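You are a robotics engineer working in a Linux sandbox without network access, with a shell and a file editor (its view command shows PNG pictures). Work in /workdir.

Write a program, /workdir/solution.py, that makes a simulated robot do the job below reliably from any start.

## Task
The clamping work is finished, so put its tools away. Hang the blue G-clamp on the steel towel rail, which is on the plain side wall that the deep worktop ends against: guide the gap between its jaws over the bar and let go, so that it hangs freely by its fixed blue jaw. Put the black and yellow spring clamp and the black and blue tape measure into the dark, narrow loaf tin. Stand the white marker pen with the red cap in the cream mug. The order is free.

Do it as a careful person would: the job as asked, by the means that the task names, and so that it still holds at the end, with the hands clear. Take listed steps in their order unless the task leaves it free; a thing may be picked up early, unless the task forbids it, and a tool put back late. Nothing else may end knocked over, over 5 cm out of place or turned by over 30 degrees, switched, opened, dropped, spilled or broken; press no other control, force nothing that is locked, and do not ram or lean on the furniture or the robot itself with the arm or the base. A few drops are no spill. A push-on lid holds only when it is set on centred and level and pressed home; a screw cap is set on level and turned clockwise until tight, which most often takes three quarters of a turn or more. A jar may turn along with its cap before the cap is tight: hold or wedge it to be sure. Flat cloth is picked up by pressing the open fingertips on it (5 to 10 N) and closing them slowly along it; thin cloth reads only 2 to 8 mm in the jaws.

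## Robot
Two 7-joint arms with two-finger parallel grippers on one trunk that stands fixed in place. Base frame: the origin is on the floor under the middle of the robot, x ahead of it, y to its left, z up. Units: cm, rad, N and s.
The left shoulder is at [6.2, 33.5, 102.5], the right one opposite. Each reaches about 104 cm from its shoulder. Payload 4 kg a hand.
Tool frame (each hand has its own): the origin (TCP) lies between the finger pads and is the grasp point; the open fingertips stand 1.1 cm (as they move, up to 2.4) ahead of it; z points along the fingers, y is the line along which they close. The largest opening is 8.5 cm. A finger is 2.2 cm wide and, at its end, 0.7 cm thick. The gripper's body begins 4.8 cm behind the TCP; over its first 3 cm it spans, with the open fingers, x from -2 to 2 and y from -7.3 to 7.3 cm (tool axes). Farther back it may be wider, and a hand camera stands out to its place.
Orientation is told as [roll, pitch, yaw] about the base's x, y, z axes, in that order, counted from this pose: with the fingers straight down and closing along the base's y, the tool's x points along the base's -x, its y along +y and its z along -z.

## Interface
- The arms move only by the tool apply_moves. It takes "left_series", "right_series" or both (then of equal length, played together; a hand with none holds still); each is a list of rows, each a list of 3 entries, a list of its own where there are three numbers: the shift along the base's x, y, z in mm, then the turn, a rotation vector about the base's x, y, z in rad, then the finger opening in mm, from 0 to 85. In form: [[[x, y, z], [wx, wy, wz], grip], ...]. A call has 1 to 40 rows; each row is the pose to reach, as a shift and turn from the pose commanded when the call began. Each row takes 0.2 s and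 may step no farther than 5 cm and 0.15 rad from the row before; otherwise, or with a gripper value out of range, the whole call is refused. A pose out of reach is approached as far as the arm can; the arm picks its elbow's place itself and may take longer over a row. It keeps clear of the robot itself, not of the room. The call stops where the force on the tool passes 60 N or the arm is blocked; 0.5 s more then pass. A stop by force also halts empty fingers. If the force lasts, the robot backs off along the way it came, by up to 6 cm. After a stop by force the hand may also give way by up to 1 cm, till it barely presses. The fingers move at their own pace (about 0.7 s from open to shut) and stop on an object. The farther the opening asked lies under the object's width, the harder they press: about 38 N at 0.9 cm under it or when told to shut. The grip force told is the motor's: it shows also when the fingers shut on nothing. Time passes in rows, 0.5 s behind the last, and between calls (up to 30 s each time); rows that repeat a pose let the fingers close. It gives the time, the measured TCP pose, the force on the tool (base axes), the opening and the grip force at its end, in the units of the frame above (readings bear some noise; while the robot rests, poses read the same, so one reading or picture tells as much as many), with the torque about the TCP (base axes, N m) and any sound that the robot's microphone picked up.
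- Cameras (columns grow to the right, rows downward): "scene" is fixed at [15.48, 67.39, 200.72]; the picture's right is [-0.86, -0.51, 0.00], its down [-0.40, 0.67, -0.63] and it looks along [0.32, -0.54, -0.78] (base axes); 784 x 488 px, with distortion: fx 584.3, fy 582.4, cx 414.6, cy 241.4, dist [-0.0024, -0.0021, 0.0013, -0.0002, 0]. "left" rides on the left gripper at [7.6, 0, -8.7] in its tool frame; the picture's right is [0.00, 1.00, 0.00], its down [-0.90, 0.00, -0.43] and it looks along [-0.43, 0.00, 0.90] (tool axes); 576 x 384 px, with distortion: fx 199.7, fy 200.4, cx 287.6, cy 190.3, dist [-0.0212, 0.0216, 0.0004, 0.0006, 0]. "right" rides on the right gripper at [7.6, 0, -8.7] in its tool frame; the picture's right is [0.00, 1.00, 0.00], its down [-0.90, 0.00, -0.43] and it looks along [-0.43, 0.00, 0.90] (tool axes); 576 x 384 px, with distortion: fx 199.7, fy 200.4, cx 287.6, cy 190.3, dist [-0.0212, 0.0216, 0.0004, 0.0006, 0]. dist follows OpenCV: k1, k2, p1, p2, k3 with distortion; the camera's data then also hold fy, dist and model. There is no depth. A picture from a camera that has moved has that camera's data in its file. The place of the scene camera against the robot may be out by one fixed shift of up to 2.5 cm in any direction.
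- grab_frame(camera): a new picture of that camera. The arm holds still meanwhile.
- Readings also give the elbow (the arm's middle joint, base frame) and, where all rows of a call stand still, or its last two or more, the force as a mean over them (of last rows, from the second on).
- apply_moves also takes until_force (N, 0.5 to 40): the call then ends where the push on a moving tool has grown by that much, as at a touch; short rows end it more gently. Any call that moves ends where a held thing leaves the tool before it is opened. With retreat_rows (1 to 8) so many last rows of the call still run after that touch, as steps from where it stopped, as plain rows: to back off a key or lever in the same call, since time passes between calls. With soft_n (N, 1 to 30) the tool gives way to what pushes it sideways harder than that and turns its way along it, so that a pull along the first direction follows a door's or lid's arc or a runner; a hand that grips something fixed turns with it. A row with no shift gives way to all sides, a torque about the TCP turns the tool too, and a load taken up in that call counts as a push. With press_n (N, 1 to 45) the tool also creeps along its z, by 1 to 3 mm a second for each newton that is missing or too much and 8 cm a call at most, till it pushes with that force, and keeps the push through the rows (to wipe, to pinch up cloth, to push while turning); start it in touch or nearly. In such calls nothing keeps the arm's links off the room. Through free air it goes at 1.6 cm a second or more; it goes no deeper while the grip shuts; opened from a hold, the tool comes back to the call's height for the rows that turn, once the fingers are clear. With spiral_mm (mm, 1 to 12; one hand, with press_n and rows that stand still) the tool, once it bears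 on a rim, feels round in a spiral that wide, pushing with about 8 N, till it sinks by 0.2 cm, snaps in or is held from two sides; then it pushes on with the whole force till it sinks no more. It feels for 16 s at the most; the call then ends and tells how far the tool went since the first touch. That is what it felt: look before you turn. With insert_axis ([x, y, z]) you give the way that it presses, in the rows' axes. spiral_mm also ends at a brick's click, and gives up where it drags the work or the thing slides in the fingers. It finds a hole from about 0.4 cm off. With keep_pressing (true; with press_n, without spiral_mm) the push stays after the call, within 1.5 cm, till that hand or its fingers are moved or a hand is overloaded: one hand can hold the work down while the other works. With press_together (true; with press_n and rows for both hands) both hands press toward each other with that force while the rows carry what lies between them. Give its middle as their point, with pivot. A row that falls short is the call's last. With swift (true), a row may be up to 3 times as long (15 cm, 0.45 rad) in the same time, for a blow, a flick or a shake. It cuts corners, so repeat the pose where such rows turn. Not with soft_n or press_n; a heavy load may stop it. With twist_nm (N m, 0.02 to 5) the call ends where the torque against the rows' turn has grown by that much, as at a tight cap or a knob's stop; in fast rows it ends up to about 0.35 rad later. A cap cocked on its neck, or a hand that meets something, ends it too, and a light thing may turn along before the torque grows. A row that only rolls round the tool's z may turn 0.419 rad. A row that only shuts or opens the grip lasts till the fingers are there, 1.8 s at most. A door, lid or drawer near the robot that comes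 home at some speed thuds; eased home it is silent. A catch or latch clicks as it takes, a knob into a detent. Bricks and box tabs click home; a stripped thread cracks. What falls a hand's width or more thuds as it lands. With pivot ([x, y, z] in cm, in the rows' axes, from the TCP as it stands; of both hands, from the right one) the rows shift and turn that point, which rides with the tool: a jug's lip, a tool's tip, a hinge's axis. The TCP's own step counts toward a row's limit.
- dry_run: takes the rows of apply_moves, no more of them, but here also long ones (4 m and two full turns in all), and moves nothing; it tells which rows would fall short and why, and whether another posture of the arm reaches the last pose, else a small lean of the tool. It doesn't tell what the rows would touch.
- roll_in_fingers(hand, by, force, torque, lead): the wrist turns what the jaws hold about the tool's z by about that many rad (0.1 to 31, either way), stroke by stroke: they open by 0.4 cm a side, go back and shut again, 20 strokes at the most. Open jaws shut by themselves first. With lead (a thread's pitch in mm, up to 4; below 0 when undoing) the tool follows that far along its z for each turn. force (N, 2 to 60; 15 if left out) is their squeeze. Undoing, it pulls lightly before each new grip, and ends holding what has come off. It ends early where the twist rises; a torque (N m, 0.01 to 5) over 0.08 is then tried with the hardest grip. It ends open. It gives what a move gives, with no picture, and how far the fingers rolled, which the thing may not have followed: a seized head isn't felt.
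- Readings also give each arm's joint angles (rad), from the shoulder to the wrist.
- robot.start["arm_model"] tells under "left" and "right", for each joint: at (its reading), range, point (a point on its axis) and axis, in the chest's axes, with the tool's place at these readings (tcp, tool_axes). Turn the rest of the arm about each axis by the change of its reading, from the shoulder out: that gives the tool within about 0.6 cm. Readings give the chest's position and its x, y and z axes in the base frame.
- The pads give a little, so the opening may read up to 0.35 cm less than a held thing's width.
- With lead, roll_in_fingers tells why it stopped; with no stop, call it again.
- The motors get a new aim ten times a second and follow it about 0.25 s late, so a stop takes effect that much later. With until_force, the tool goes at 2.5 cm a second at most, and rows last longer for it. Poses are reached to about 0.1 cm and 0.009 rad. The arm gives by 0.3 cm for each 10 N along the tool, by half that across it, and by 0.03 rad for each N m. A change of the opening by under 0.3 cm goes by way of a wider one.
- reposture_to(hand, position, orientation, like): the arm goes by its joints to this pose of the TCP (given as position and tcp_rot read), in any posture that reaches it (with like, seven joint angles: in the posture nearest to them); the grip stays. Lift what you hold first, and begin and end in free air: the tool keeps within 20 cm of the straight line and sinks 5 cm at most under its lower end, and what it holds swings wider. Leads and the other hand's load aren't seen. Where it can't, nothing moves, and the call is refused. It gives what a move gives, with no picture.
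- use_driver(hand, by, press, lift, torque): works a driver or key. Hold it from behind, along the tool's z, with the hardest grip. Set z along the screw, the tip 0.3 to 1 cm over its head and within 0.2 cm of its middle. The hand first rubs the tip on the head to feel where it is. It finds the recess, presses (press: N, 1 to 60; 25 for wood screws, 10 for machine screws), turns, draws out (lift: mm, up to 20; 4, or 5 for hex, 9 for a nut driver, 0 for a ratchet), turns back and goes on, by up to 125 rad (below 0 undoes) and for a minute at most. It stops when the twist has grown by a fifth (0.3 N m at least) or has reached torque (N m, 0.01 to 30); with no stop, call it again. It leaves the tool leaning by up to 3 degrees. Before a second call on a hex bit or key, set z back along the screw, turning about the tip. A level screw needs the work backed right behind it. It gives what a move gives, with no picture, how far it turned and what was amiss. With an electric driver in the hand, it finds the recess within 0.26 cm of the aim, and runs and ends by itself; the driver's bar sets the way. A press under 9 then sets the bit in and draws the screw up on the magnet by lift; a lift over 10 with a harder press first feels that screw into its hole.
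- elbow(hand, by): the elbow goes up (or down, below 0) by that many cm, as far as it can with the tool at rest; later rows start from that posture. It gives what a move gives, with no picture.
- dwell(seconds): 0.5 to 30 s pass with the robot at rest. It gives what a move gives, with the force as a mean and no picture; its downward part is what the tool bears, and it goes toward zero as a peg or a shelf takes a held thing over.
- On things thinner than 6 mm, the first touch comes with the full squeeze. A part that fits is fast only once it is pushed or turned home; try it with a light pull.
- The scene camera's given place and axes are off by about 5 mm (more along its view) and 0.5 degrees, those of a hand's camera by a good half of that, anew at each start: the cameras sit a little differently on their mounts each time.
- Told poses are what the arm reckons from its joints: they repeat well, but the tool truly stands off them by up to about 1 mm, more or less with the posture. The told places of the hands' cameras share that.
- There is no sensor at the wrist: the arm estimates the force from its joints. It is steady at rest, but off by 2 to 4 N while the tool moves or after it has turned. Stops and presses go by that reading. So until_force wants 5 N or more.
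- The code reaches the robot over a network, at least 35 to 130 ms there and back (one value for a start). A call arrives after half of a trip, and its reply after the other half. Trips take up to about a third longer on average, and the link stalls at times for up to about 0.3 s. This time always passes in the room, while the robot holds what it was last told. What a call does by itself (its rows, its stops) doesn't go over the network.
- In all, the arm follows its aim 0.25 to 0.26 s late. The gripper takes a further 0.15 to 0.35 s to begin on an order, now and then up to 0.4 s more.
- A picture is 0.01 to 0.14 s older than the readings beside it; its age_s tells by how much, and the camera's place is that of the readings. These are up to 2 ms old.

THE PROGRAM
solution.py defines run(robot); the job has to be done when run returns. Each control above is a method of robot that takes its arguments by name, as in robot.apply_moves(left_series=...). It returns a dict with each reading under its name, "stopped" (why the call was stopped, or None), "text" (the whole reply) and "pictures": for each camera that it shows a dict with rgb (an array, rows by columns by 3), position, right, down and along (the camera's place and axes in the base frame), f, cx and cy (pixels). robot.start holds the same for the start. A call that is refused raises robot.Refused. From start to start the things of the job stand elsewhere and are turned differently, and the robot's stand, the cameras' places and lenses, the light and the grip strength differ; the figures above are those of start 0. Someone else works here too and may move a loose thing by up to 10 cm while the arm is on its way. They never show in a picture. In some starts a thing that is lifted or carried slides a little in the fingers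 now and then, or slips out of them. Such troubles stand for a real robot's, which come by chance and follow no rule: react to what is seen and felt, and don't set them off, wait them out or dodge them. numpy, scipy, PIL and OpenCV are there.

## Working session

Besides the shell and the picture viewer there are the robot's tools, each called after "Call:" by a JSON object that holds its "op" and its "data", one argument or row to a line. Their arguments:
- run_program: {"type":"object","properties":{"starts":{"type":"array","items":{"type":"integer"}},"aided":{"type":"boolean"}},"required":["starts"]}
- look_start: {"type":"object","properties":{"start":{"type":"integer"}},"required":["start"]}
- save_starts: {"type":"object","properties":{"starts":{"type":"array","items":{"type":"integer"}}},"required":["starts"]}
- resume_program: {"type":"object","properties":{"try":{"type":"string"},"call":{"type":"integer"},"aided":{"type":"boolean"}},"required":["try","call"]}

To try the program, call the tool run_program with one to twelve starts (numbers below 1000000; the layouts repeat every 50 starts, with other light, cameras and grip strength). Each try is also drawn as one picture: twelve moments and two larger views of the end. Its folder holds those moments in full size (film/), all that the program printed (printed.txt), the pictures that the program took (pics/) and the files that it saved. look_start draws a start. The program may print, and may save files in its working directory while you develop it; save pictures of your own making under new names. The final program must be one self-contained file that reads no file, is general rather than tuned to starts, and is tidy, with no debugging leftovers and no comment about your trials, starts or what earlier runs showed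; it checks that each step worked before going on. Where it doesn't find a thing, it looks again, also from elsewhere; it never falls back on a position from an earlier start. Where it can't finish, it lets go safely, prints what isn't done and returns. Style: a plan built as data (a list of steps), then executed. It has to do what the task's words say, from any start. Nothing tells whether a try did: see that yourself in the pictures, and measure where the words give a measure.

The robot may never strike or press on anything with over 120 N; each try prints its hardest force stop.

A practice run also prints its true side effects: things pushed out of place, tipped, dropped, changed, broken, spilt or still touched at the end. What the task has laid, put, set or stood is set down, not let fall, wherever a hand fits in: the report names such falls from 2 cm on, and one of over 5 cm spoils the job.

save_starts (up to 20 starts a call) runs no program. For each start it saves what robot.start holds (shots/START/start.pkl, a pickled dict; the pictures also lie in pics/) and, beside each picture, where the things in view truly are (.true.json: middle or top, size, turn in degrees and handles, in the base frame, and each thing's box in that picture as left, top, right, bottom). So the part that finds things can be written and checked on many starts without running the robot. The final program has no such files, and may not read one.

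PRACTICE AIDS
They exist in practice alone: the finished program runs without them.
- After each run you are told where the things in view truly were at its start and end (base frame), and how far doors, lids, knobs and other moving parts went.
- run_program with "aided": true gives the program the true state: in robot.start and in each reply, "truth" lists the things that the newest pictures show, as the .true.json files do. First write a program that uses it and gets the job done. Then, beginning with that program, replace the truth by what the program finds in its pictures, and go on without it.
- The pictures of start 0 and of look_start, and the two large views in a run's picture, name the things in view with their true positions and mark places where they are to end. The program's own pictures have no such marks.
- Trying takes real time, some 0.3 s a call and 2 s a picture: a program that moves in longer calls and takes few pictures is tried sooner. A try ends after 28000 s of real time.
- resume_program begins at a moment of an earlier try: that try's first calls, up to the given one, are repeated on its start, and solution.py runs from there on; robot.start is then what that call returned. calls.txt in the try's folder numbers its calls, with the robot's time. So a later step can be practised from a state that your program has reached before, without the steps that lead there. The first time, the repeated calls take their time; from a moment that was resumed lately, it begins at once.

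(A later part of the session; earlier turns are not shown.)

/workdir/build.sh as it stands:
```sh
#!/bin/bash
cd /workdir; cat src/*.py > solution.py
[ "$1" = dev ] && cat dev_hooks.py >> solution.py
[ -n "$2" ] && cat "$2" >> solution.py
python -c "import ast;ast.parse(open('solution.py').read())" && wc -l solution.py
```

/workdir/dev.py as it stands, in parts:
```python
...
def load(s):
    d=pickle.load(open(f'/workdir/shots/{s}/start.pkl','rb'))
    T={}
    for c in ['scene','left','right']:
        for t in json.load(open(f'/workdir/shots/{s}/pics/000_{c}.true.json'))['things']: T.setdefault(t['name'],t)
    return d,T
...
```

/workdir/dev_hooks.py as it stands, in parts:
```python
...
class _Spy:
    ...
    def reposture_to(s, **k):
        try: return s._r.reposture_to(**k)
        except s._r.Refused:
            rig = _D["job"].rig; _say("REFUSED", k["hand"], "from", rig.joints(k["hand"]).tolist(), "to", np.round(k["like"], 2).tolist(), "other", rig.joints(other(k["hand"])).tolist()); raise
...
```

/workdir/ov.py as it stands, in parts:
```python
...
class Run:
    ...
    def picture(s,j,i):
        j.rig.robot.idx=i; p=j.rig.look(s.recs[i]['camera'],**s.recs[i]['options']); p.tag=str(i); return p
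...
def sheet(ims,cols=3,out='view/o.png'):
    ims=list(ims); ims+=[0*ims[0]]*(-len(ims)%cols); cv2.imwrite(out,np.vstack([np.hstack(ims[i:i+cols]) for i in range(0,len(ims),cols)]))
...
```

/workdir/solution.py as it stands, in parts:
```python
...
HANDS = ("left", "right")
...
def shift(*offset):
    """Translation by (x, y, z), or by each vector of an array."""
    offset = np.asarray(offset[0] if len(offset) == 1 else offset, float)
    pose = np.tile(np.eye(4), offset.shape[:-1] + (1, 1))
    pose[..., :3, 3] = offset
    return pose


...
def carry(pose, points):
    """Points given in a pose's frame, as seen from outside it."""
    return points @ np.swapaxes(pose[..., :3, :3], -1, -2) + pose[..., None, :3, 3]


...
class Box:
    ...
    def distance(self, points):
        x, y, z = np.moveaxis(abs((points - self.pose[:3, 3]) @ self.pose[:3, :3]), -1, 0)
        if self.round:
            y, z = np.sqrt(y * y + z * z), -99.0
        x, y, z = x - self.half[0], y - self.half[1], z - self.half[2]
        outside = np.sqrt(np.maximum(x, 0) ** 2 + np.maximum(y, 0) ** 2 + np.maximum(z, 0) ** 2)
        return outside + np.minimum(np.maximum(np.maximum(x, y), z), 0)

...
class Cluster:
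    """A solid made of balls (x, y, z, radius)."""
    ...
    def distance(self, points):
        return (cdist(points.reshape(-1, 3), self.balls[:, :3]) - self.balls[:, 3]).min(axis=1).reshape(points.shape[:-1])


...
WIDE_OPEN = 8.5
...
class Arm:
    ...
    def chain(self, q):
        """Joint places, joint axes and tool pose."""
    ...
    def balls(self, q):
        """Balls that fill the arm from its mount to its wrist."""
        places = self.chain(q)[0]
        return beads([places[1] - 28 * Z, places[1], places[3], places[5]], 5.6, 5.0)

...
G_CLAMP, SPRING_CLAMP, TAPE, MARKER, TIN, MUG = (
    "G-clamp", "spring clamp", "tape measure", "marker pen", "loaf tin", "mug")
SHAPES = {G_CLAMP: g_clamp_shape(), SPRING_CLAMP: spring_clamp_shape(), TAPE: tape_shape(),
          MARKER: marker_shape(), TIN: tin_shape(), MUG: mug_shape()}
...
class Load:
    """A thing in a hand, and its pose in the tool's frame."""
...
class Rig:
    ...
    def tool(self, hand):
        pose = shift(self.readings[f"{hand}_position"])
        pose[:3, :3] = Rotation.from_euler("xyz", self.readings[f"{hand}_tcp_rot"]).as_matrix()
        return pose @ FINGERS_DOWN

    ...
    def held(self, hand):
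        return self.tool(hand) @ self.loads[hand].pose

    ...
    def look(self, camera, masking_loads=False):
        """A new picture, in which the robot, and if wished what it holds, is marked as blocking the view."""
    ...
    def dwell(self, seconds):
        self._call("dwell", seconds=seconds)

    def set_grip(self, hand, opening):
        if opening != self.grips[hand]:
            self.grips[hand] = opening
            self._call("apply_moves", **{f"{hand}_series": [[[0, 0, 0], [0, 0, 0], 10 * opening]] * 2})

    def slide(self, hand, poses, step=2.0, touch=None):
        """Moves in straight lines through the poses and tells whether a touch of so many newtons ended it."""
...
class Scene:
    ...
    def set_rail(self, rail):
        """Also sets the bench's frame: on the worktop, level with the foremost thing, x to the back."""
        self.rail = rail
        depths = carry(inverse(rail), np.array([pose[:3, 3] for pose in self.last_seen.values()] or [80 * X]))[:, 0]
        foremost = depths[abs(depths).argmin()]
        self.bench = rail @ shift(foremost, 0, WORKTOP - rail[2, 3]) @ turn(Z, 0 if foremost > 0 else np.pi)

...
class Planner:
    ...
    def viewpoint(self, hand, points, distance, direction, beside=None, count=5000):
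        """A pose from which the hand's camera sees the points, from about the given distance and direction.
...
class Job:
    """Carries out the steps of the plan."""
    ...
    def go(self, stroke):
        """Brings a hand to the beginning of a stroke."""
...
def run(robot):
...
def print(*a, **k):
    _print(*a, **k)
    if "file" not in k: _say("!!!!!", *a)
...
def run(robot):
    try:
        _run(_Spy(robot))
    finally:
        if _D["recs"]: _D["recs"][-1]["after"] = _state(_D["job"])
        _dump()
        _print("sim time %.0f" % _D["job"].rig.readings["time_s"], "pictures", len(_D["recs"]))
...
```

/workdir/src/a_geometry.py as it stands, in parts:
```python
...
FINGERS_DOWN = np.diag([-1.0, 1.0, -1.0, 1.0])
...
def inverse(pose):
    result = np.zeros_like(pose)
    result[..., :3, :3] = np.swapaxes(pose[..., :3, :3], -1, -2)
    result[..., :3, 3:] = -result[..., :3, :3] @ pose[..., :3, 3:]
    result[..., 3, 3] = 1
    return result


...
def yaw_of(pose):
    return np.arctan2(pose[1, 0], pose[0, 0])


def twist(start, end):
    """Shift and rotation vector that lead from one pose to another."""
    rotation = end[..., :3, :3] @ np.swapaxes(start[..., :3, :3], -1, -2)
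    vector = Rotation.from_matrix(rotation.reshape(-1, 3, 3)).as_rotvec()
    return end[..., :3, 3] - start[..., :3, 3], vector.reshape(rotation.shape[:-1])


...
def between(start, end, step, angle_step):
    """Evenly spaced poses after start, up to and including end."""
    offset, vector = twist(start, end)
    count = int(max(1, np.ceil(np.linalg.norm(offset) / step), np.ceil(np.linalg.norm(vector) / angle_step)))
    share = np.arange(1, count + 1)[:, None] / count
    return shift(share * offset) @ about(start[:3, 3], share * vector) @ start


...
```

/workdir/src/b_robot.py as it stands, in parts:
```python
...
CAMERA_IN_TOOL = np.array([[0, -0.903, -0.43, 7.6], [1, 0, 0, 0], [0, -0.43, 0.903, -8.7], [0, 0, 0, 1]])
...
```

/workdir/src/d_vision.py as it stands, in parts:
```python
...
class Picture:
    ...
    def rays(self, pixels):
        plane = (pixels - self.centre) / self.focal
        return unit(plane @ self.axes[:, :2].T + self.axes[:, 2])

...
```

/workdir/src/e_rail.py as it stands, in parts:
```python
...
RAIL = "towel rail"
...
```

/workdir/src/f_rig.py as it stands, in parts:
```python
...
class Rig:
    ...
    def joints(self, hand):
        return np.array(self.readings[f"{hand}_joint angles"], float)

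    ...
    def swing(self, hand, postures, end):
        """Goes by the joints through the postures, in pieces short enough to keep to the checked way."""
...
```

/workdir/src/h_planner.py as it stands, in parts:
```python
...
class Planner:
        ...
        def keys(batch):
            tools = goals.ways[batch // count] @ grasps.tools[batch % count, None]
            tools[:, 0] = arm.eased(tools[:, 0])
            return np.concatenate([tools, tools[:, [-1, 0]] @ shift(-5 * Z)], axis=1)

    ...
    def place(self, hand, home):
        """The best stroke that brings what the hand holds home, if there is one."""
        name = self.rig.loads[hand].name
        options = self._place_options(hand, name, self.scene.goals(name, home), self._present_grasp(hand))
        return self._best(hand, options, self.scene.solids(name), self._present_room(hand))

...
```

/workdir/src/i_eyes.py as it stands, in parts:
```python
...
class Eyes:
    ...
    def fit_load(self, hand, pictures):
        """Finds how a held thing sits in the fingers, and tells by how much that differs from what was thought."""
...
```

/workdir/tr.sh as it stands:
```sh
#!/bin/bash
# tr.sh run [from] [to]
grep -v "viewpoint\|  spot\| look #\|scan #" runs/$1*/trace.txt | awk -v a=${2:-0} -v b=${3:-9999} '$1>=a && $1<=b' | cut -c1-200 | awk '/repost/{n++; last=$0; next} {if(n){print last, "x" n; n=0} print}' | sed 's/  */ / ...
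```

```bash
cd /workdir; cat > mkres.py <<'EOF'
# mkres.py RUN rec when exp.py  -> builds solution.py that resumes with the state of a record and runs experiment(job)
import sys,pickle,glob,base64,subprocess
d=sorted(glob.glob(f'runs/{sys.argv[1]}*'))[-1]; recs=pickle.load(open(d+'/recs.pkl','rb')); st=recs[int(sys.argv[2])][sys.argv[3]]; start=pickle.load(open(d+'/start.pkl','rb'))
blob=base64.b64encode(pickle.dumps((start,st))).decode()
open('/tmp/res.py','w').write(open(sys.argv[4]).read()+f'''
import base64 as _b64
def _run(robot):
    start, st = _pickle.loads(_b64.b64decode("{blob}"))
    now = dict(robot.start); robot.start = start
    job = Job(robot); rig = job.rig
    rig.readings.update(st["readings"]); rig.readings.update(now)
    job.scene.poses = dict(st["poses"]); job.scene.last_seen = dict(st["poses"]); job.scene.homes = dict(st["homes"]); rig.scene_shift = st["shift"]
    if st["rail"] is not None: job.scene.set_rail(st["rail"])
    rig.loads = {{h: Load(n, P.copy()) for h, (n, P) in st["loads"].items()}}
    for h in HANDS: rig.grips[h] = 0.0 if h in rig.loads else WIDE_OPEN
    experiment(job)
''')
print(subprocess.run(['./build.sh','dev','/tmp/res.py'],capture_output=True,text=True))
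EOF
cat > exp3.py <<'EOF'
def experiment(job):
    rig = job.rig
    pose = rig.held("right")
    pts = carry(pose, SHAPES[G_CLAMP].middles)
    post = job.planner.viewpoint("left", pts, 22, (0.9, 0.5, 0.5))
    job.go(post)
    def see():
        rig.look("left"); rig.look("right")
    see()
    T = rig.tool("right")
    del rig.loads["right"]
    rig.set_grip("right", 8.5); see()
    rig.dwell(2); see()
    for d in (1, 2, 3.5, 5):
        rig.slide("right", [T @ shift(-d * Z)], 1.5); see()
EOF
python mkres.py 012_start0 14 before exp3.py
cat > t5.py <<'EOF'
from ov import *
import re,ast
for l in sorted(glob.glob('runs/012*/trace.txt')):
    for line in open(l):
        if 'REFUSED' in line:
            r=Run(l.split('/')[1]); t=float(line.split()[0]); h=line.split()[3]
            a,b,o=[np.array(ast.literal_eval(x)) for x in re.findall(r'\[[^\]]*\]',line)]
            i=max(k for k,rec in enumerate(r.recs) if rec['before']['readings']['time_s']<=t+.06); j=r.job(i,'after'); arm=j.rig.arms[h]
            W=np.linspace(a,b,21); p,_,P=arm.chain(W)
            ld=j.rig.loads.get(h); s=''
            if ld:
                C=carry(P@ld.pose,SHAPES[ld.name].corners); s='load z %s own %.1f'%(C[...,2].min(1)[::10].round(0),min(Cluster(arm.balls(q)).distance(c).min() for q,c in zip(W,C)))
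            print(l[9:16],t,h,'tcp',P[0,:3,3].round(0),P[-1,:3,3].round(0),'zmin %.0f'%P[:,2,3].min(),'z',P[0,:3,2],P[-1,:3,2],'elb',p[-1,3].round(0),s)
EOF
python t5.py; python ov.py 012_start16 13 14 15 16
```

```text
CompletedProcess(args=['./build.sh', 'dev', '/tmp/res.py'], returncode=0, stdout='2135 solution.py\n', stderr='')
start0/ 573.5 right tcp [ 26. -51. 112.] [ 23. -41. 108.] zmin 108 z [ 0.36 -0.76 -0.54] [ 0.22 -0.9  -0.39] elb [  8. -31. 144.] 
start1/ 99.9 left tcp [ 53.   5. 136.] [ 55.  10. 123.] zmin 123 z [ 0.05 -1.   -0.07] [ 0.07 -0.99  0.15] elb [ 27.  50. 134.] 
start1/ 99.9 left tcp [ 53.   5. 136.] [ 52.  -4. 123.] zmin 123 z [ 0.05 -1.   -0.07] [ 0.2  -0.96  0.2 ] elb [ 27.  38. 139.] 
start11 99.8 right tcp [ 61. -37. 136.] [ 51. -21. 136.] zmin 134 z [ 0.99 -0.07 -0.12] [ 0.94  0.33 -0.09] elb [ -9. -28. 141.] load z [131. 128. 129.] own 24.9
start11 99.8 right tcp [ 61. -37. 136.] [ 54. -33. 136.] zmin 135 z [ 0.99 -0.07 -0.12] [ 0.99  0.15 -0.08] elb [ -8. -34. 142.] load z [131. 129. 130.] own 24.9
start16 151.3 right tcp [ 26. -44. 105.] [ 11. -40. 104.] zmin 103 z [-0.76 -0.63 -0.17] [-0.95 -0.3   0.03] elb [ 34. -24. 133.] load z [102. 102. 101.] own -2.6
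start17 85.3 right tcp [ 72.  -1. 174.] [ 84.  -7. 150.] zmin 150 z [0.79 0.19 0.58] [0.86 0.42 0.28] elb [ 26. -27. 139.] load z [163. 152. 143.] own 24.3
start17 85.3 right tcp [ 72.  -1. 174.] [ 82. -14. 157.] zmin 157 z [0.79 0.19 0.58] [0.84 0.3  0.46] elb [ 25. -25. 139.] load z [163. 155. 150.] own 24.3
start17 89.5 right tcp [ 76.   1. 169.] [ 85. -10. 152.] zmin 152 z [0.82 0.22 0.53] [0.79 0.41 0.45] elb [ 29. -26. 137.] load z [158. 149. 146.] own 24.6
start17 97.9 right tcp [ 86. -14. 147.] [ 76. -20. 145.] zmin 144 z [0.82 0.4  0.41] [0.64 0.37 0.68] elb [ 29. -35. 138.] load z [142. 142. 141.] own 24.4
start23 193.1 right tcp [ 39.  -8. 124.] [ 44.  -2. 146.] zmin 124 z [ 0.7   0.52 -0.49] [0.49 0.86 0.11] elb [  5. -49. 142.] load z [115. 132. 138.] own 20.3
```

Call:
{"op": "resume_program", "data": {
  "try": "012_start0",
  "call": 47,
  "aided": true
}}

```text
start 0: the program crashed; ended at 146 s after 0 calls; force stops 0; side effects: g clamp is still touched; picture: runs/013_start0/film.png
truly, at the start (base frame, cm): spring clamp middle [77.7, 9.8, 91.2], turned -90.0 degrees; loaf tin middle [89.0, 20.0, 93.5], turned -90.0 degrees; tape measure middle [74.1, 25.3, 93.3], turned 121.0 degrees; marker pen middle [75.3, 48.5, 90.9], turned -52.0 degrees; mug top [88.0, 42.0, 90.7], turned 90.0 degrees; g clamp middle [80.9, -6.9, 91.3], turned -168.0 degrees; towel rail top [35.0, -57.5, 110.7], turned -90.0 degrees
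truly, at the end (base frame, cm): spring clamp middle [77.7, 9.8, 91.2], turned -90.0 degrees; loaf tin middle [89.0, 20.0, 93.5], turned -90.0 degrees; tape measure middle [74.1, 25.3, 93.3], turned 121.0 degrees; marker pen middle [75.3, 48.5, 90.9], turned -52.0 degrees; mug top [88.0, 42.0, 90.7], turned 90.0 degrees; g clamp middle [49.5, -56.5, 103.5], turned 180.0 degrees; towel rail top [35.0, -57.5, 110.7], turned -90.0 degrees
truly, parts that move: top tool drawer slides from 0 (shut) to 420 (open) mm: 0 at the start, 0 to 0 on the way, 0 at the end; spare battery release button turns from 0 (shut) to 14 (open) degrees: -0 at the start, -0 to -0 on the way, -0 at the end; cleaning cupboard left door turns from 0 (shut) to 100 (open) degrees: 0 at the start, 0 to 0 on the way, 0 at the end
sim time 146 pictures 0
Traceback (most recent call last):
  File "solution.py", line 2104, in run
    _run(_Spy(robot))
    ~~~~^^^^^^^^^^^^^
  File "solution.py", line 2135, in _run
    experiment(job)
    ~~~~~~~~~~^^^^^
  File "solution.py", line 2114, in experiment
    job.go(post)
    ~~~~~~^^^^^^
  File "solution.py", line 1679, in go
    if self.is_near(stroke):
       ~~~~~~~~~~~~^^^^^^^^
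  File "solution.py", line 1674, in is_near
    distance, angle = apart(self.rig.tool(stroke.hand), stroke.keys[0])
                                          ^^^^^^^^^^^
AttributeError: 'NoneType' object has no attribute 'hand'
```

```bash
cd /workdir; cat > t6.py <<'EOF'
from ov import *
r=Run('012_start0'); j=r.job(14); st=j.planner.place('right',RAIL)
P=st.keys[3]@j.rig.loads['right'].pose; print(inverse(j.scene.rail)@P); print(j.scene.rail)
print(carry(inverse(P),j.scene.rail[None,:3,3]+15*j.scene.rail[None,:3,0]))
for d in (22,28,35):
  for v in [(0.9,.5,.5),(-0.9,.5,.5),(-1,0.3,0.1),(0,1,.3)]:
    s=j.planner.viewpoint('left',carry(P,SHAPES[G_CLAMP].middles),d,v); print(d,v,s and (s.cost,(s.keys[0]@CAMERA_IN_TOOL)[:3,3]))
EOF
python t6.py
```

```text
[[-0.    0.82 -0.57 15.16]
 [-0.07  0.57  0.82  0.6 ]
 [ 1.    0.04  0.06 -6.98]
 [ 0.    0.    0.    1.  ]]
[[  1.     0.03   0.    34.88]
 [ -0.03   1.     0.   -57.21]
 [  0.     0.     1.   110.21]
 [  0.     0.     0.     1.  ]]
[[ 7.   -0.19  0.  ]]
22 (0.9, 0.5, 0.5) (np.float64(4.482701232474106), array([ 68.  , -19.73, 118.08]))
22 (-0.9, 0.5, 0.5) None
22 (-1, 0.3, 0.1) None
22 (0, 1, 0.3) (np.float64(5.513111740643495), array([ 64.85, -17.24, 112.63]))
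28 (0.9, 0.5, 0.5) (np.float64(5.479597244658272), array([ 64.84, -10.33, 109.75]))
28 (-0.9, 0.5, 0.5) (np.float64(5.509614285662076), array([ 60.23, -16.8 , 124.52]))
28 (-1, 0.3, 0.1) None
28 (0, 1, 0.3) (np.float64(3.697470502344239), array([ 52.8 , -14.03, 114.41]))
35 (0.9, 0.5, 0.5) (np.float64(3.4959702608090826), array([ 71.49, -19.16, 111.59]))
35 (-0.9, 0.5, 0.5) (np.float64(5.900251767279893), array([ 48.84, -11.05, 122.21]))
35 (-1, 0.3, 0.1) None
35 (0, 1, 0.3) (np.float64(3.1474796494157395), array([ 67.23, -15.59, 116.99]))
```

View /workdir/view/o.png

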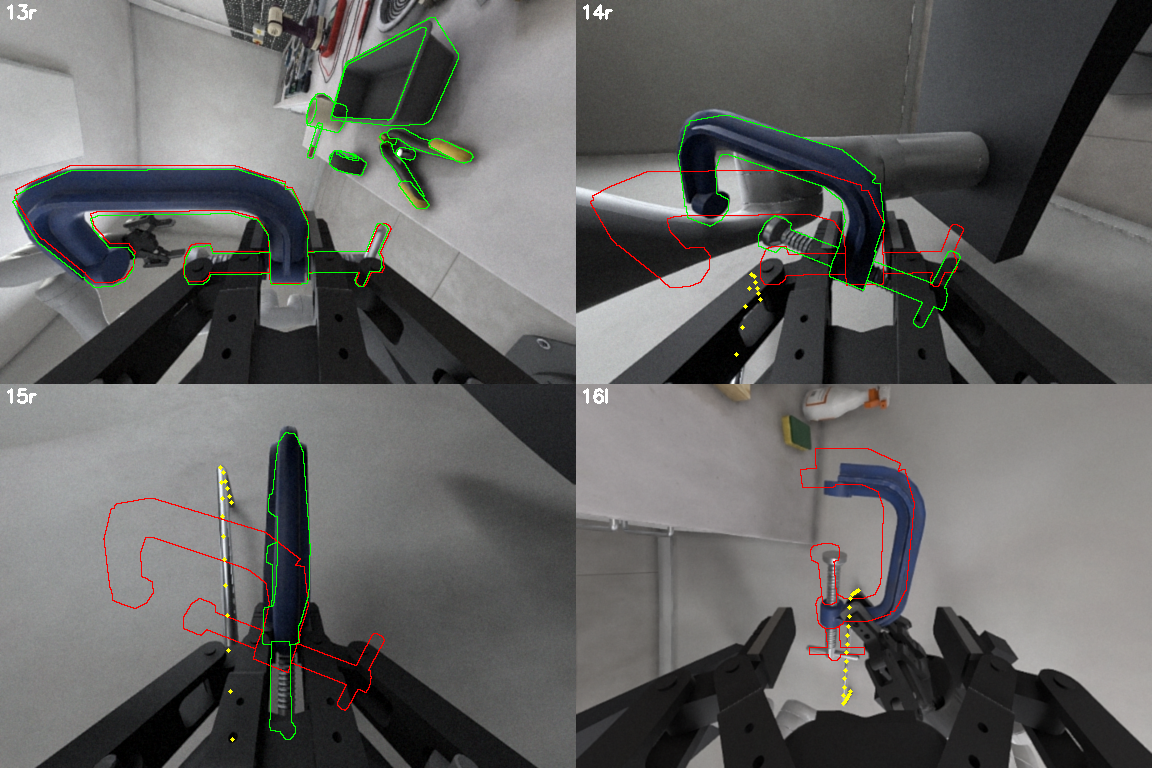

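```bash
cd /workdir; sed -i 's/post = .*/post = job.planner.viewpoint("left", pts, 35, (0.9, 0.5, 0.5)) or job.planner.viewpoint("left", pts, 35, (0, 1, 0.3))/' exp3.py; python mkres.py 012_start0 14 before exp3.py; grep -h "PLACE towel" runs/012*/trace.txt | tail -30 | cut -c1-100
```

```text
CompletedProcess(args=['./build.sh', 'dev', '/tmp/res.py'], returncode=0, stdout='2135 solution.py\n', stderr='')
  99.8  38 PLACE towel rail right c1.9 lean90 w2.2 (66.7 -51.2 102.3 y-48)
 113.2  40 PLACE towel rail right c1.3 lean90 w2.2 (66.7 -51.2 102.3 y-48)
  99.1  46 PLACE towel rail None 
 135.2  49 PLACE towel rail right c1.7 lean86 w2.2 (13.3 -52.2 103.1 y-87)
 145.5  51 PLACE towel rail right c3.4 lean91 w2.6 (9.5 -51.1 103.3 y-122)
 151.3  52 PLACE towel rail None 
 190.1  56 PLACE towel rail left c1.8 lean87 w7.6 (19.3 -51.5 103.2 y-87)
 198.6  58 PLACE towel rail left c1.2 lean86 w7.6 (19.3 -51.5 103.2 y-87)
  78.6  34 PLACE towel rail right c1.2 lean86 w2.2 (80.9 -58.4 102.4 y-47)
  85.3  35 PLACE towel rail right c1.8 lean84 w2.2 (80.0 -59.2 102.5 y20)
  85.3  37 PLACE towel rail right c1.9 lean84 w2.2 (80.0 -59.2 102.5 y20)
  89.5  39 PLACE towel rail right c1.4 lean90 w2.2 (80.9 -58.4 102.4 y-47)
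  97.9  40 PLACE towel rail right c1.3 lean90 w2.2 (85.3 -54.3 102.4 y-47)
 105.0  42 PLACE towel rail right c2.1 lean88 w2.1 (83.7 -54.1 102.6 y-12)
  91.8  34 PLACE towel rail None 
 137.4  38 PLACE towel rail right c1.7 lean85 w2.2 (82.3 -55.3 102.8 y-46)
 152.7  40 PLACE towel rail right c0.9 lean85 w2.2 (82.3 -55.3 102.8 y-46)
 161.1  47 PLACE towel rail right c4.6 lean69 w7.6 (17.0 -92.6 93.4 y-92)
 172.3  51 PLACE towel rail None 
 193.1  54 PLACE towel rail None 
 193.1  55 PLACE towel rail None 
 197.7  56 PLACE towel rail None 
 112.7  53 PLACE towel rail None 
 149.0  81 PLACE towel rail right c2.0 lean85 w2.2 (16.0 -63.1 102.6 y-91)
 198.6  86 PLACE towel rail right c1.4 lean91 w2.2 (10.0 -62.9 102.6 y-91)
 201.8  88 PLACE towel rail right c1.2 lean91 w2.2 (10.0 -62.9 102.6 y-91)
 101.0  34 PLACE towel rail right c0.9 lean81 w2.3 (79.6 -58.9 102.9 y-47)
 118.9  37 PLACE towel rail right c0.2 lean81 w2.3 (79.6 -58.9 102.9 y-47)
  97.6  38 PLACE towel rail None 
 102.2  39 PLACE towel rail None 
```

Call:
{"op": "resume_program", "data": {
  "try": "012_start0",
  "call": 47,
  "aided": true
}}

```text
start 0: the program crashed; ended at 146 s after 0 calls; force stops 0; side effects: g clamp is still touched; picture: runs/014_start0/film.png
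truly, at the start (base frame, cm): spring clamp middle [77.7, 9.8, 91.2], turned -90.0 degrees; loaf tin middle [89.0, 20.0, 93.5], turned -90.0 degrees; tape measure middle [74.1, 25.3, 93.3], turned 121.0 degrees; marker pen middle [75.3, 48.5, 90.9], turned -52.0 degrees; mug top [88.0, 42.0, 90.7], turned 90.0 degrees; g clamp middle [80.9, -6.9, 91.3], turned -168.0 degrees; towel rail top [35.0, -57.5, 110.7], turned -90.0 degrees
truly, at the end (base frame, cm): spring clamp middle [77.7, 9.8, 91.2], turned -90.0 degrees; loaf tin middle [89.0, 20.0, 93.5], turned -90.0 degrees; tape measure middle [74.1, 25.3, 93.3], turned 121.0 degrees; marker pen middle [75.3, 48.5, 90.9], turned -52.0 degrees; mug top [88.0, 42.0, 90.7], turned 90.0 degrees; g clamp middle [49.5, -56.5, 103.5], turned 180.0 degrees; towel rail top [35.0, -57.5, 110.7], turned -90.0 degrees
sim time 146 pictures 0
Traceback (most recent call last):
  File "solution.py", line 2104, in run
    _run(_Spy(robot))
    ~~~~^^^^^^^^^^^^^
  File "solution.py", line 2135, in _run
    experiment(job)
    ~~~~~~~~~~^^^^^
  File "solution.py", line 2114, in experiment
    job.go(post)
    ~~~~~~^^^^^^
  File "solution.py", line 1679, in go
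    if self.is_near(stroke):
       ~~~~~~~~~~~~^^^^^^^^
  File "solution.py", line 1674, in is_near
    distance, angle = apart(self.rig.tool(stroke.hand), stroke.keys[0])
                                          ^^^^^^^^^^^
AttributeError: 'NoneType' object has no attribute 'hand'
```

```bash
cd /workdir; cat > exp3.py <<'EOF'
def experiment(job):
    rig = job.rig
    def see():
        rig.look("right")
    see()
    T = rig.tool("right")
    del rig.loads["right"]
    rig.set_grip("right", 8.5); see()
    rig.dwell(2); see()
    for d in (1, 2, 3, 4, 5):
        rig.slide("right", [T @ shift(-d * Z)], 1.5); see()
    rig.dwell(2); see()
EOF
python mkres.py 012_start0 14 before exp3.py
```

```text
CompletedProcess(args=['./build.sh', 'dev', '/tmp/res.py'], returncode=0, stdout='2132 solution.py\n', stderr='')
```

Call:
{"op": "resume_program", "data": {
  "try": "012_start0",
  "call": 47,
  "aided": true
}}

```text
start 0: the program ran to its end; ended at 159 s after 17 calls; force stops 0; side effects: g clamp on the floor; picture: runs/015_start0/film.png
truly, at the start (base frame, cm): spring clamp middle [77.7, 9.8, 91.2], turned -90.0 degrees; loaf tin middle [89.0, 20.0, 93.5], turned -90.0 degrees; tape measure middle [74.1, 25.3, 93.3], turned 121.0 degrees; marker pen middle [75.3, 48.5, 90.9], turned -52.0 degrees; mug top [88.0, 42.0, 90.7], turned 90.0 degrees; g clamp middle [80.9, -6.9, 91.3], turned -168.0 degrees; towel rail top [35.0, -57.5, 110.7], turned -90.0 degrees
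truly, at the end (base frame, cm): spring clamp middle [77.7, 9.8, 91.2], turned -90.0 degrees; loaf tin middle [89.0, 20.0, 93.5], turned -90.0 degrees; tape measure middle [74.1, 25.3, 93.3], turned 121.0 degrees; marker pen middle [75.3, 48.5, 90.9], turned -52.0 degrees; mug top [88.0, 42.0, 90.7], turned 90.0 degrees; towel rail top [35.0, -57.5, 110.7], turned -90.0 degrees
sim time 159 pictures 9
```

```bash
cd /workdir; python - <<'EOF'
from ov import *
fs=sorted(f for f in glob.glob('runs/015_start0/pics/*_right.png'))
print(fs); sheet([cv2.imread(f) for f in fs[-9:]],3)
EOF
./tr.sh 015
```

```text
['runs/015_start0/pics/064_right.png', 'runs/015_start0/pics/066_right.png', 'runs/015_start0/pics/069_right.png', 'runs/015_start0/pics/071_right.png', 'runs/015_start0/pics/073_right.png', 'runs/015_start0/pics/075_right.png', 'runs/015_start0/pics/077_right.png', 'runs/015_start0/pics/079_right.png', 'runs/015_start0/pics/081_right.png']
 148.5 1 mv r (50.2 -55.4 103.4 y116) w8.50/0 F [-1. 0. -1.] 
 151.3 1 dwell r (50.2 -55.4 103.4 y116) w8.50/0 F [-1. 0. -0.] 
 152.3 1 mv r (49.7 -54.8 103.8 y116) w8.50/0 F [-1. -0. -1.] 
 153.2 1 mv r (49.2 -53.9 104.2 y116) w8.50/0 F [-0. -0. -1.] 
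 154.4 1 mv r (48.7 -53.3 104.5 y117) w8.50/0 F [1. 0. 0.] 
 155.3 1 mv r (48.2 -52.5 104.9 y117) w8.50/0 F [-0. 1. -0.] 
 156.3 1 mv r (47.6 -51.6 105.3 y116) w8.50/0 F [ 0. -1. -1.] 
 159.1 1 dwell r (47.6 -51.6 105.3 y116) w8.50/0 F [ 1. -1. -1.] 
```

View /workdir/view/o.png

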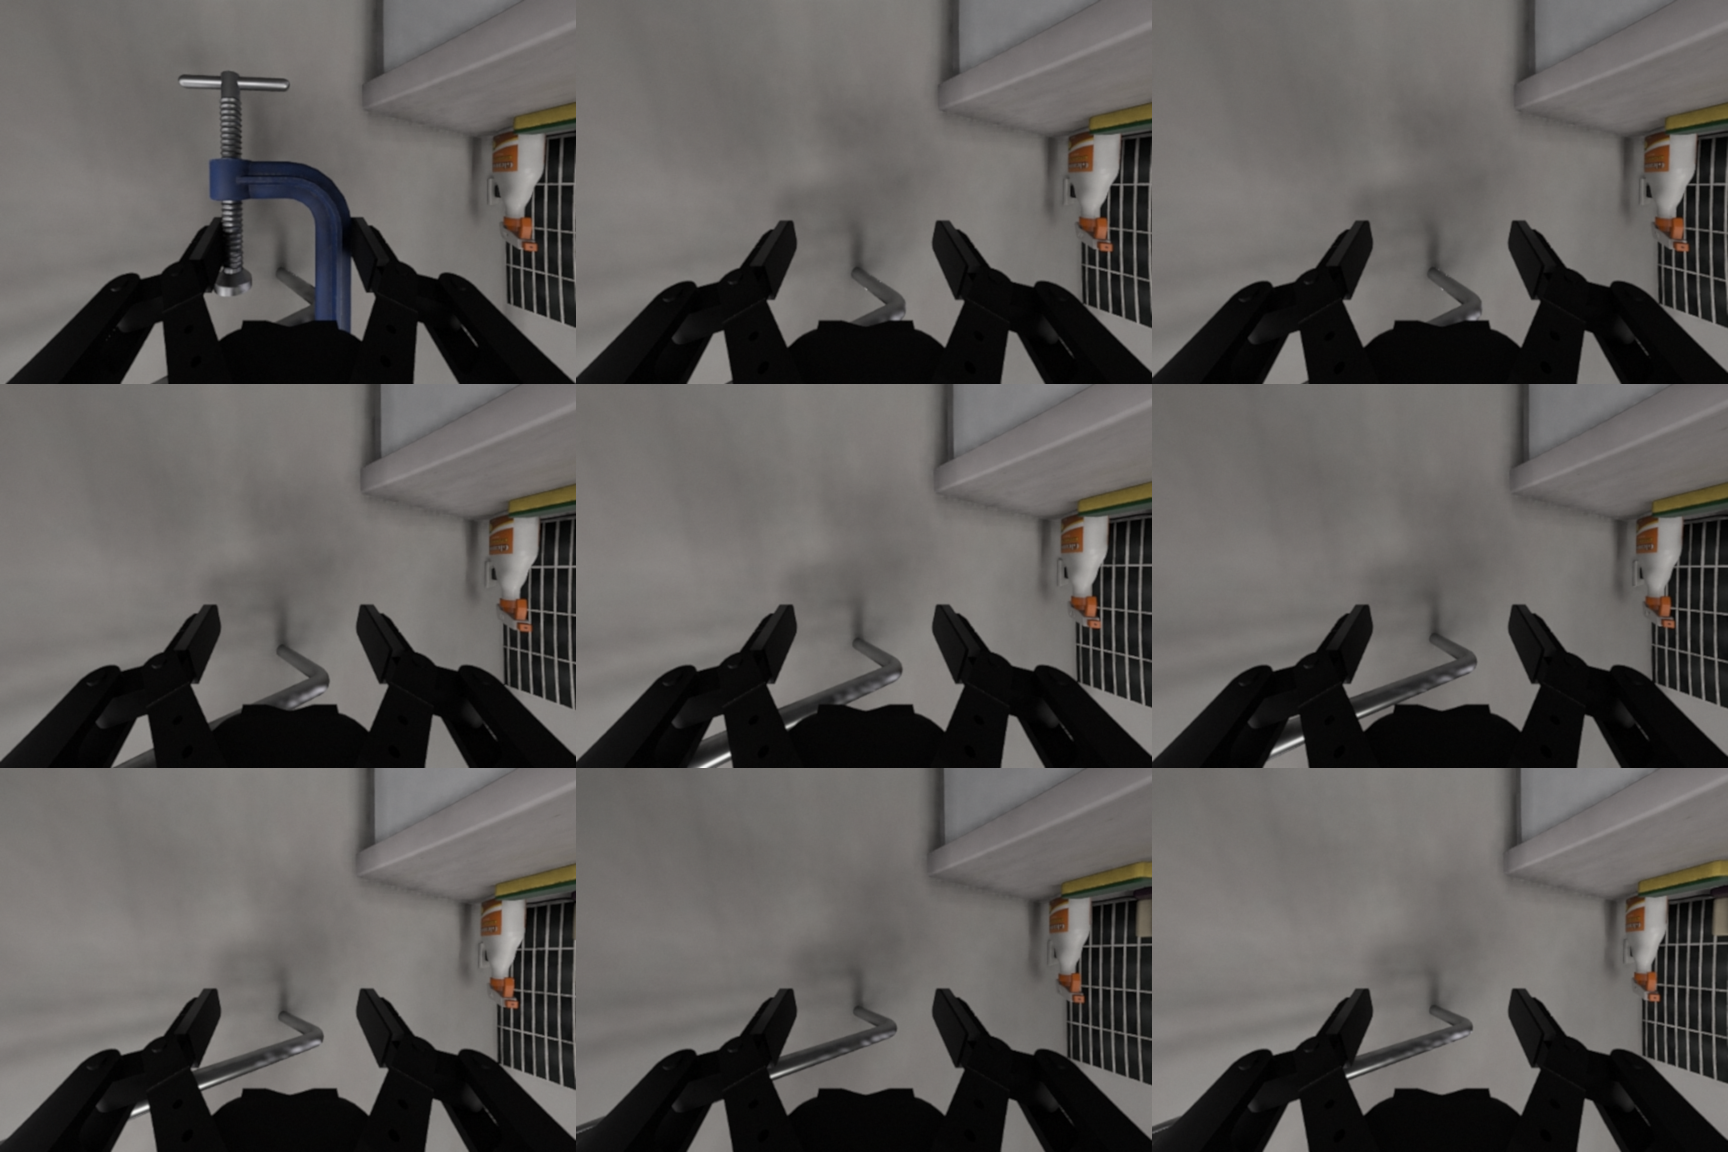

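```bash
cd /workdir; python - <<'EOF'
from ov import *
r=Run('012_start5'); j=r.job(12); print(j.rig.joints('left').tolist(), j.rig.tool('left'), j.rig.held('left')); j0=r.job(11); print(j0.rig.joints('left').tolist(), j0.rig.tool('left'))
p=r.picture(j,12); ray=p.rays(np.array([172.,150])); print(p.eye, p.eye+ray*(1-p.eye[2])/ray[2])
open('exp4.py','w').write('''
def experiment(job):
    rig = job.rig
    a, b = rig.joints("left"), np.array(%r)
    try:
        for s in np.linspace(0, 1, 7)[1:]:
            q = a + (b - a) * s
            rig.swing("left", [rig.joints("left"), q], rig.arms["left"].chain(q)[2])
            job.eyes.fit_load("left", [rig.look("left")])
        rig.dwell(5); job.eyes.fit_load("left", [rig.look("left")])
    except Setback as e: print(e)
''' % j.rig.joints('left').tolist())
EOF
python mkres.py 012_start5 11 after exp4.py
```

```text
[0.353, 0.562, 0.012, 1.093, -0.641, 1.014, -0.688] [[  0.87   0.42   0.27  65.01]
 [  0.49  -0.6   -0.63  -4.94]
 [ -0.1    0.68  -0.73 113.11]
 [  0.     0.     0.     1.  ]] [[  0.89  -0.42   0.14  65.52]
 [  0.14   0.56   0.81  -6.55]
 [ -0.42  -0.71   0.56 112.84]
 [  0.     0.     0.     1.  ]]
[0.288, 0.869, -0.007, 0.644, -0.051, 1.154, 0.148] [[  0.81  -0.41   0.42  79.92]
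 [ -0.37  -0.91  -0.18   9.17]
 [  0.46  -0.01  -0.89 103.9 ]
 [  0.     0.     0.     1.  ]]
[ 69.26   4.25 118.67] [ 49.15 -39.3    1.  ]
CompletedProcess(args=['./build.sh', 'dev', '/tmp/res.py'], returncode=0, stdout='2131 solution.py\n', stderr='')
```

Call:
{"op": "resume_program", "data": {
  "try": "012_start5",
  "call": 36,
  "aided": true
}}

```text
start 5: the program ran to its end; ended at 116 s after 14 calls; force stops 0; side effects: g clamp is still touched; picture: runs/016_start5/film.png
truly, at the start (base frame, cm): spring clamp middle [64.3, 22.5, 91.2], turned -158.0 degrees; loaf tin middle [55.8, 41.7, 93.5], turned -45.0 degrees; tape measure middle [33.0, 41.8, 93.3], turned -128.0 degrees; marker pen middle [39.0, 54.6, 90.9], turned -154.0 degrees; mug top [25.7, 67.3, 90.7], turned 176.0 degrees; g clamp middle [79.7, 8.3, 91.3], turned -24.0 degrees; towel rail top [72.5, -51.2, 110.7], turned -45.0 degrees; 13 amp fuse middle [52.2, 57.6, 90.3], turned 35.0 degrees; mug middle [23.9, 67.5, 94.7], turned 176.0 degrees
truly, at the end (base frame, cm): spring clamp middle [64.3, 22.5, 91.2], turned -158.0 degrees; loaf tin middle [55.8, 41.7, 93.5], turned -45.0 degrees; tape measure middle [33.0, 41.8, 93.3], turned -128.0 degrees; marker pen middle [39.0, 54.6, 90.9], turned -154.0 degrees; g clamp middle [65.5, -6.2, 113.1], turned 12.0 degrees; towel rail top [72.5, -51.2, 110.7], turned -45.0 degrees; support batten middle [87.3, 26.6, 92.2], turned -45.0 degrees
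truly, parts that move: spare battery release button turns from 0 (shut) to 14 (open) degrees: -0 at the start, -0 to -0 on the way, -0 at the end; top tool drawer slides from 0 (shut) to 420 (open) mm: 0 at the start, 0 to 0 on the way, 0 at the end
sim time 116 pictures 7
```

```bash
cd /workdir; cut -c1-150 runs/016_start5/trace.txt | grep -v look; python - <<'EOF'
from ov import *
fs=sorted(f for f in glob.glob('runs/016_start5/pics/*_left.png'))
sheet([cv2.imread(f) for f in ['runs/012_start5/pics/'+sorted(x for x in os.listdir('runs/012_start5/pics') if x.endswith('left.png'))[0]][:0]+[fs[0],fs[2],fs[4],fs[-1]]],2)
EOF
```

```text
  99.3   0    repost l (77.5 6.3 105.0 y-13) w7.59/22 F [ 0.  1. -4.]  
  99.3   1    fit_load #0l d0.00 at[0.4 1.  0.1] z[ 0.46  0.04 -0.89] y[ 0.   -1.   -0.05]
 101.4   1    repost l (75.0 3.6 106.2 y-3) w7.59/22 F [-0.  1. -4.]  
 101.4   2    fit_load #1l d0.00 at[0.4 1.  0.1] z[ 0.46  0.04 -0.89] y[ 0.   -1.   -0.05]
 103.3   2    repost l (72.5 1.2 107.8 y6) w7.59/22 F [-0.  2. -4.]  
 103.3   3    fit_load #2l d0.00 at[0.4 1.  0.1] z[ 0.46  0.04 -0.89] y[ 0.   -1.   -0.05]
 105.5   3    repost l (69.9 -1.1 109.5 y15) w7.59/22 F [ 0.  1. -4.]  
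 105.5   3    fit_load #3l d0.00 at[0.4 1.  0.1] z[ 0.46  0.04 -0.89] y[ 0.   -1.   -0.05]
 107.5   3    repost l (67.4 -3.1 111.2 y23) w7.59/22 F [ 1.  1. -4.]  
 107.5   4    fit_load #4l d0.00 at[0.4 1.  0.1] z[ 0.46  0.04 -0.89] y[ 0.   -1.   -0.05]
 109.9   4    repost l (65.0 -4.9 113.0 y29) w7.39/22 F [-0.  1. -2.]  
 109.9   5    fit_load #5l d1.00 at[0.2 1.  0.6] z[ 0.48  0.13 -0.87] y[ 0.02 -0.99 -0.14]
 116.2   5    dwell r (31.0 -32.8 130.6 y91) w8.50/0 F [-2. -1.  1.]  
 116.2   5    fit_load #6l d0.00 at[0.2 1.  0.6] z[ 0.48  0.13 -0.87] y[ 0.02 -0.99 -0.14]
```

View /workdir/view/o.png

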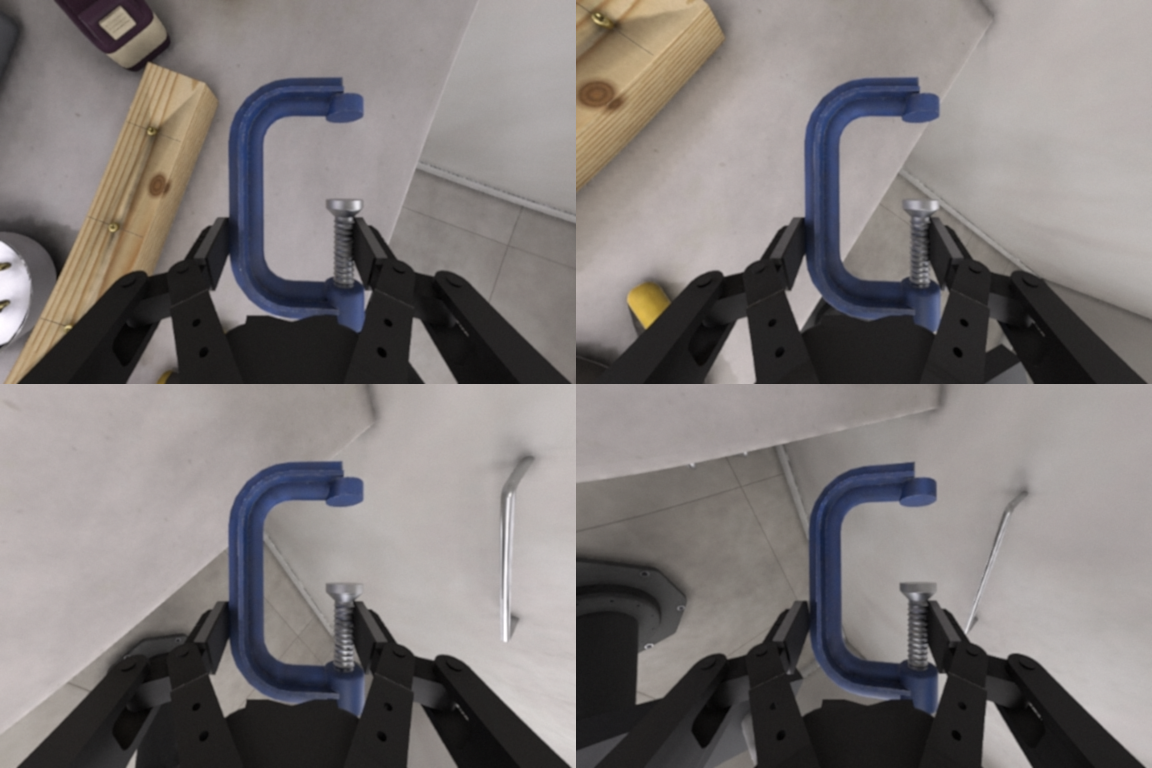

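```bash
cd /workdir; ./tr.sh 012_start17 70 110; grep -n "" runs/012_start17/calls.txt | sed -n 28,42p; cat > exp5.py <<'EOF'
def experiment(job):
    rig = job.rig; hand = "right"; arm = rig.arms[hand]; robot = rig.robot
    def attempt(q, like=True, tag=""):
        pose = arm.chain(q)[2]; m = pose @ FINGERS_DOWN
        angles = [np.arctan2(m[2, 1], m[2, 2]), np.arctan2(-m[2, 0], np.hypot(m[0, 0], m[1, 0])), yaw_of(m)]
        try:
            r = robot.reposture_to(hand=hand, position=pose[:3, 3].tolist(), orientation=[float(a) for a in angles], **({"like": q.tolist()} if like else {}))
            rig.readings.update(r); print(tag, "ok", rig.joints(hand), r["time_s"]); return True
        except robot.Refused as e:
            print(tag, "refused", e); return False
    a = rig.joints(hand); b = np.array([0.33, 0.53, 0.19, 0.95, 0.86, -0.33, -0.7]); print(a)
    start = rig.tool(hand); offsets, vectors = twist(start, between(start, arm.chain(b)[2], 4, 0.1))
    rows = [[(10 * o).tolist(), v.tolist(), 0] for o, v in zip(offsets, vectors)]
    print(robot.dry_run(right_series=rows)["text"][:900])
    attempt(b, tag="same") or attempt(b, tag="again")
    for s in (0.25, 0.5, 0.75, 1.0):
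        attempt(a + (b - a) * s, tag=str(s))
    attempt(b, like=False, tag="nolike")
EOF
python mkres.py 012_start17 10 after exp5.py
```

```text
 70.8 32 mv r (87.3 -6.2 92.7 y24) w4.28/0 F [-2. -1. -1.] 
 72.3 32 mv r (87.3 -6.1 92.7 y24) w2.21/28 F [-1. 1. -1.] 
 76.6 32 mv r (87.0 -5.6 105.9 y59) w2.21/28 F [-2. -1. -5.] 
 78.6 32 mv r (87.0 -5.6 115.2 y61) w2.21/28 F [-2. 1. -6.] 
 78.6 33 fit_load #10r d0.51 at[-3.6 0.2 0.6] z[-0.02 -0.55 -0.84] y[-1. 0.02 0.01]
 78.6 34 PLACE towel rail right c1.2 lean86 w2.2 (80.9 -58.4 102.4 y-47)
 85.3 34 repost r (72.4 -0.8 173.7 y113) w2.21/28 F [-3. -2. -5.] x3
 85.3 34 REFUSED right from [0.707, 0.632, 0.771, 0.326, 0.674, 0.152, 0.171] to [0.33, 0.53, 0.19, 0.95, 0.86, -0.33, -0.7] other [0.014, -0.248, 0.003, 1.25, 0.009, 1.852, 1.592]
 85.3 34 !!!!! hang the G-clamp on the towel rail: the robot refused a move (it found no way there; nothing moved)
 85.3 35 fit_load #11r d1.29 at[-3.6 0.1 0.2] z[ 0.09 -0.58 -0.81] y[-0.99 0.01 -0.11]
 85.3 35 PLACE towel rail right c1.8 lean84 w2.2 (80.0 -59.2 102.5 y20)
 85.3 35 REFUSED right from [0.707, 0.632, 0.771, 0.326, 0.674, 0.152, 0.171] to [0.45, 0.5, 0.49, 1.01, 0.4, -0.47, -0.46] other [0.014, -0.248, 0.003, 1.25, 0.009, 1.852, 1.592]
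 85.3 35 !!!!! hang the G-clamp on the towel rail: the robot refused a move (it found no way there; nothing moved)
 85.3 36 fit_load #12r d0.27 at[-3.5 0. 0. ] z[ 0.09 -0.58 -0.81] y[-0.99 -0.01 -0.11]
 85.3 37 PLACE towel rail right c1.9 lean84 w2.2 (80.0 -59.2 102.5 y20)
 89.5 37 repost r (75.6 1.0 168.9 y113) w2.21/28 F [-3. -1. -5.] x1
 89.5 37 REFUSED right from [0.733, 0.661, 0.805, 0.401, 0.679, 0.117, 0.122] to [0.33, 0.62, 0.33, 0.93, 0.53, -0.58, -0.7] other [0.014, -0.248, 0.003, 1.25, 0.009, 1.852, 1.592]
 89.5 37 !!!!! hang the G-clamp on the towel rail: the robot refused a move (it found no way there; nothing moved)
 89.5 38 fit_load #13r d0.69 at[-3.6 0.2 0.4] z[ 0.05 -0.58 -0.81] y[-1. 0.01 -0.07]
 89.5 39 PLACE towel rail right c1.4 lean90 w2.2 (80.9 -58.4 102.4 y-47)
 97.9 39 repost r (85.7 -13.9 146.6 y-153) w2.21/29 F [-4. 1. -4.] x2
 97.9 39 REFUSED right from [0.314, 0.6, 0.38, 1.098, 0.503, -0.689, -0.801] to [-0.06, 0.57, -0.14, 1.47, 0.41, -1.27, -1.54] other [0.014, -0.248, 0.003, 1.25, 0.009, 1.852, 1.592]
 97.9 39 !!!!! hang the G-clamp on the towel rail: the robot refused a move (it found no way there; nothing moved)
 97.9 40 fit_load #14r d0.39 at[-3.6 -0. 0.3] z[ 0.05 -0.6 -0.8 ] y[-1. 0.02 -0.08]
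 97.9 40 PLACE towel rail right c1.3 lean90 w2.2 (85.3 -54.3 102.4 y-47)
 105.0 41 repost r (76.4 -46.9 101.3 y-84) w2.12/28 F [-1. 0. -5.] x3
 105.0 42 fit_load #15l #16r d4.06 at[-3.7 -0.1 0.5] z[ 0.25 -0.72 -0.65] y[-0.94 -0.02 -0.33]
 105.0 42 rail #17r False (80.8 -58.2 109.4 y42) [0.72 0.78 0.6 0.17]
 105.0 42 PLACE towel rail right c2.1 lean88 w2.1 (83.7 -54.1 102.6 y-12)
 107.4 42 mv r (74.3 -47.4 103.3 y-82) w2.12/28 F [-2. 1. -5.] 
 109.3 42 mv r (76.7 -49.8 102.4 y-83) w2.12/28 F [-2. 0. -3.] 
28:28 78.6 s apply_moves
29:29 78.6 s grab_frame
30:30 81.7 s reposture_to
31:31 83.9 s reposture_to
32:32 85.3 s reposture_to
33:33 85.4 s grab_frame
34:34 86.9 s grab_frame
35:35 89.5 s reposture_to
36:36 89.6 s grab_frame
37:37 93.3 s reposture_to
38:38 97.9 s reposture_to
39:39 98.0 s grab_frame
40:40 101.6 s reposture_to
41:41 103.3 s reposture_to
42:42 105.0 s reposture_to
CompletedProcess(args=['./build.sh', 'dev', '/tmp/res.py'], returncode=0, stdout='2138 solution.py\n', stderr='')
```

Call:
{"op": "resume_program", "data": {
  "try": "012_start17",
  "call": 32,
  "aided": true
}}

```text
start 17: the program ran to its end; ended at 93 s after 8 calls; force stops 0; side effects: g clamp is still touched; picture: runs/017_start17/film.png
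truly, at the start (base frame, cm): spring clamp middle [66.4, 13.9, 91.2], turned 145.0 degrees; loaf tin middle [62.9, 34.6, 93.5], turned -45.0 degrees; tape measure middle [49.5, 33.1, 93.3], turned -39.0 degrees; marker pen middle [45.3, 41.6, 90.9], turned 53.0 degrees; mug top [41.9, 54.0, 90.7], turned -45.0 degrees; g clamp middle [86.8, -2.0, 91.3], turned 114.0 degrees; towel rail top [79.5, -58.3, 110.7], turned -45.0 degrees
truly, at the end (base frame, cm): spring clamp middle [66.4, 13.9, 91.2], turned 145.0 degrees; loaf tin middle [62.9, 34.6, 93.5], turned -45.0 degrees; tape measure middle [49.5, 33.1, 93.3], turned -39.0 degrees; marker pen middle [45.3, 41.6, 90.9], turned 53.0 degrees; mug top [41.9, 54.0, 90.7], turned -45.0 degrees; g clamp middle [84.3, -3.3, 149.5], turned 109.0 degrees; towel rail top [79.5, -58.3, 110.7], turned -45.0 degrees; mug middle [43.2, 52.7, 94.7], turned -45.0 degrees
truly, parts that move: spare battery release button turns from 0 (shut) to 14 (open) degrees: -0 at the start, -0 to -0 on the way, -0 at the end; spray bottle trigger turns from 0 (shut) to 20 (open) degrees: -0 at the start, -0 to -0 on the way, -0 at the end
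[0.71 0.63 0.77 0.33 0.67 0.15 0.17]
every row is in reach
same refused it found no way there; nothing moved
again refused it found no way there; nothing moved
0.25 ok [0.62 0.6  0.66 0.49 0.59 0.02 0.06] 87.0
0.5 ok [ 0.52  0.58  0.47  0.64  0.73 -0.09 -0.21] 88.6
0.75 ok [ 0.42  0.56  0.32  0.8   0.76 -0.21 -0.42] 90.0
1.0 ok [ 0.32  0.53  0.17  0.95  0.86 -0.33 -0.69] 91.5
nolike ok [ 0.32  0.53  0.17  0.95  0.87 -0.33 -0.69] 93.0
sim time 93 pictures 0
```

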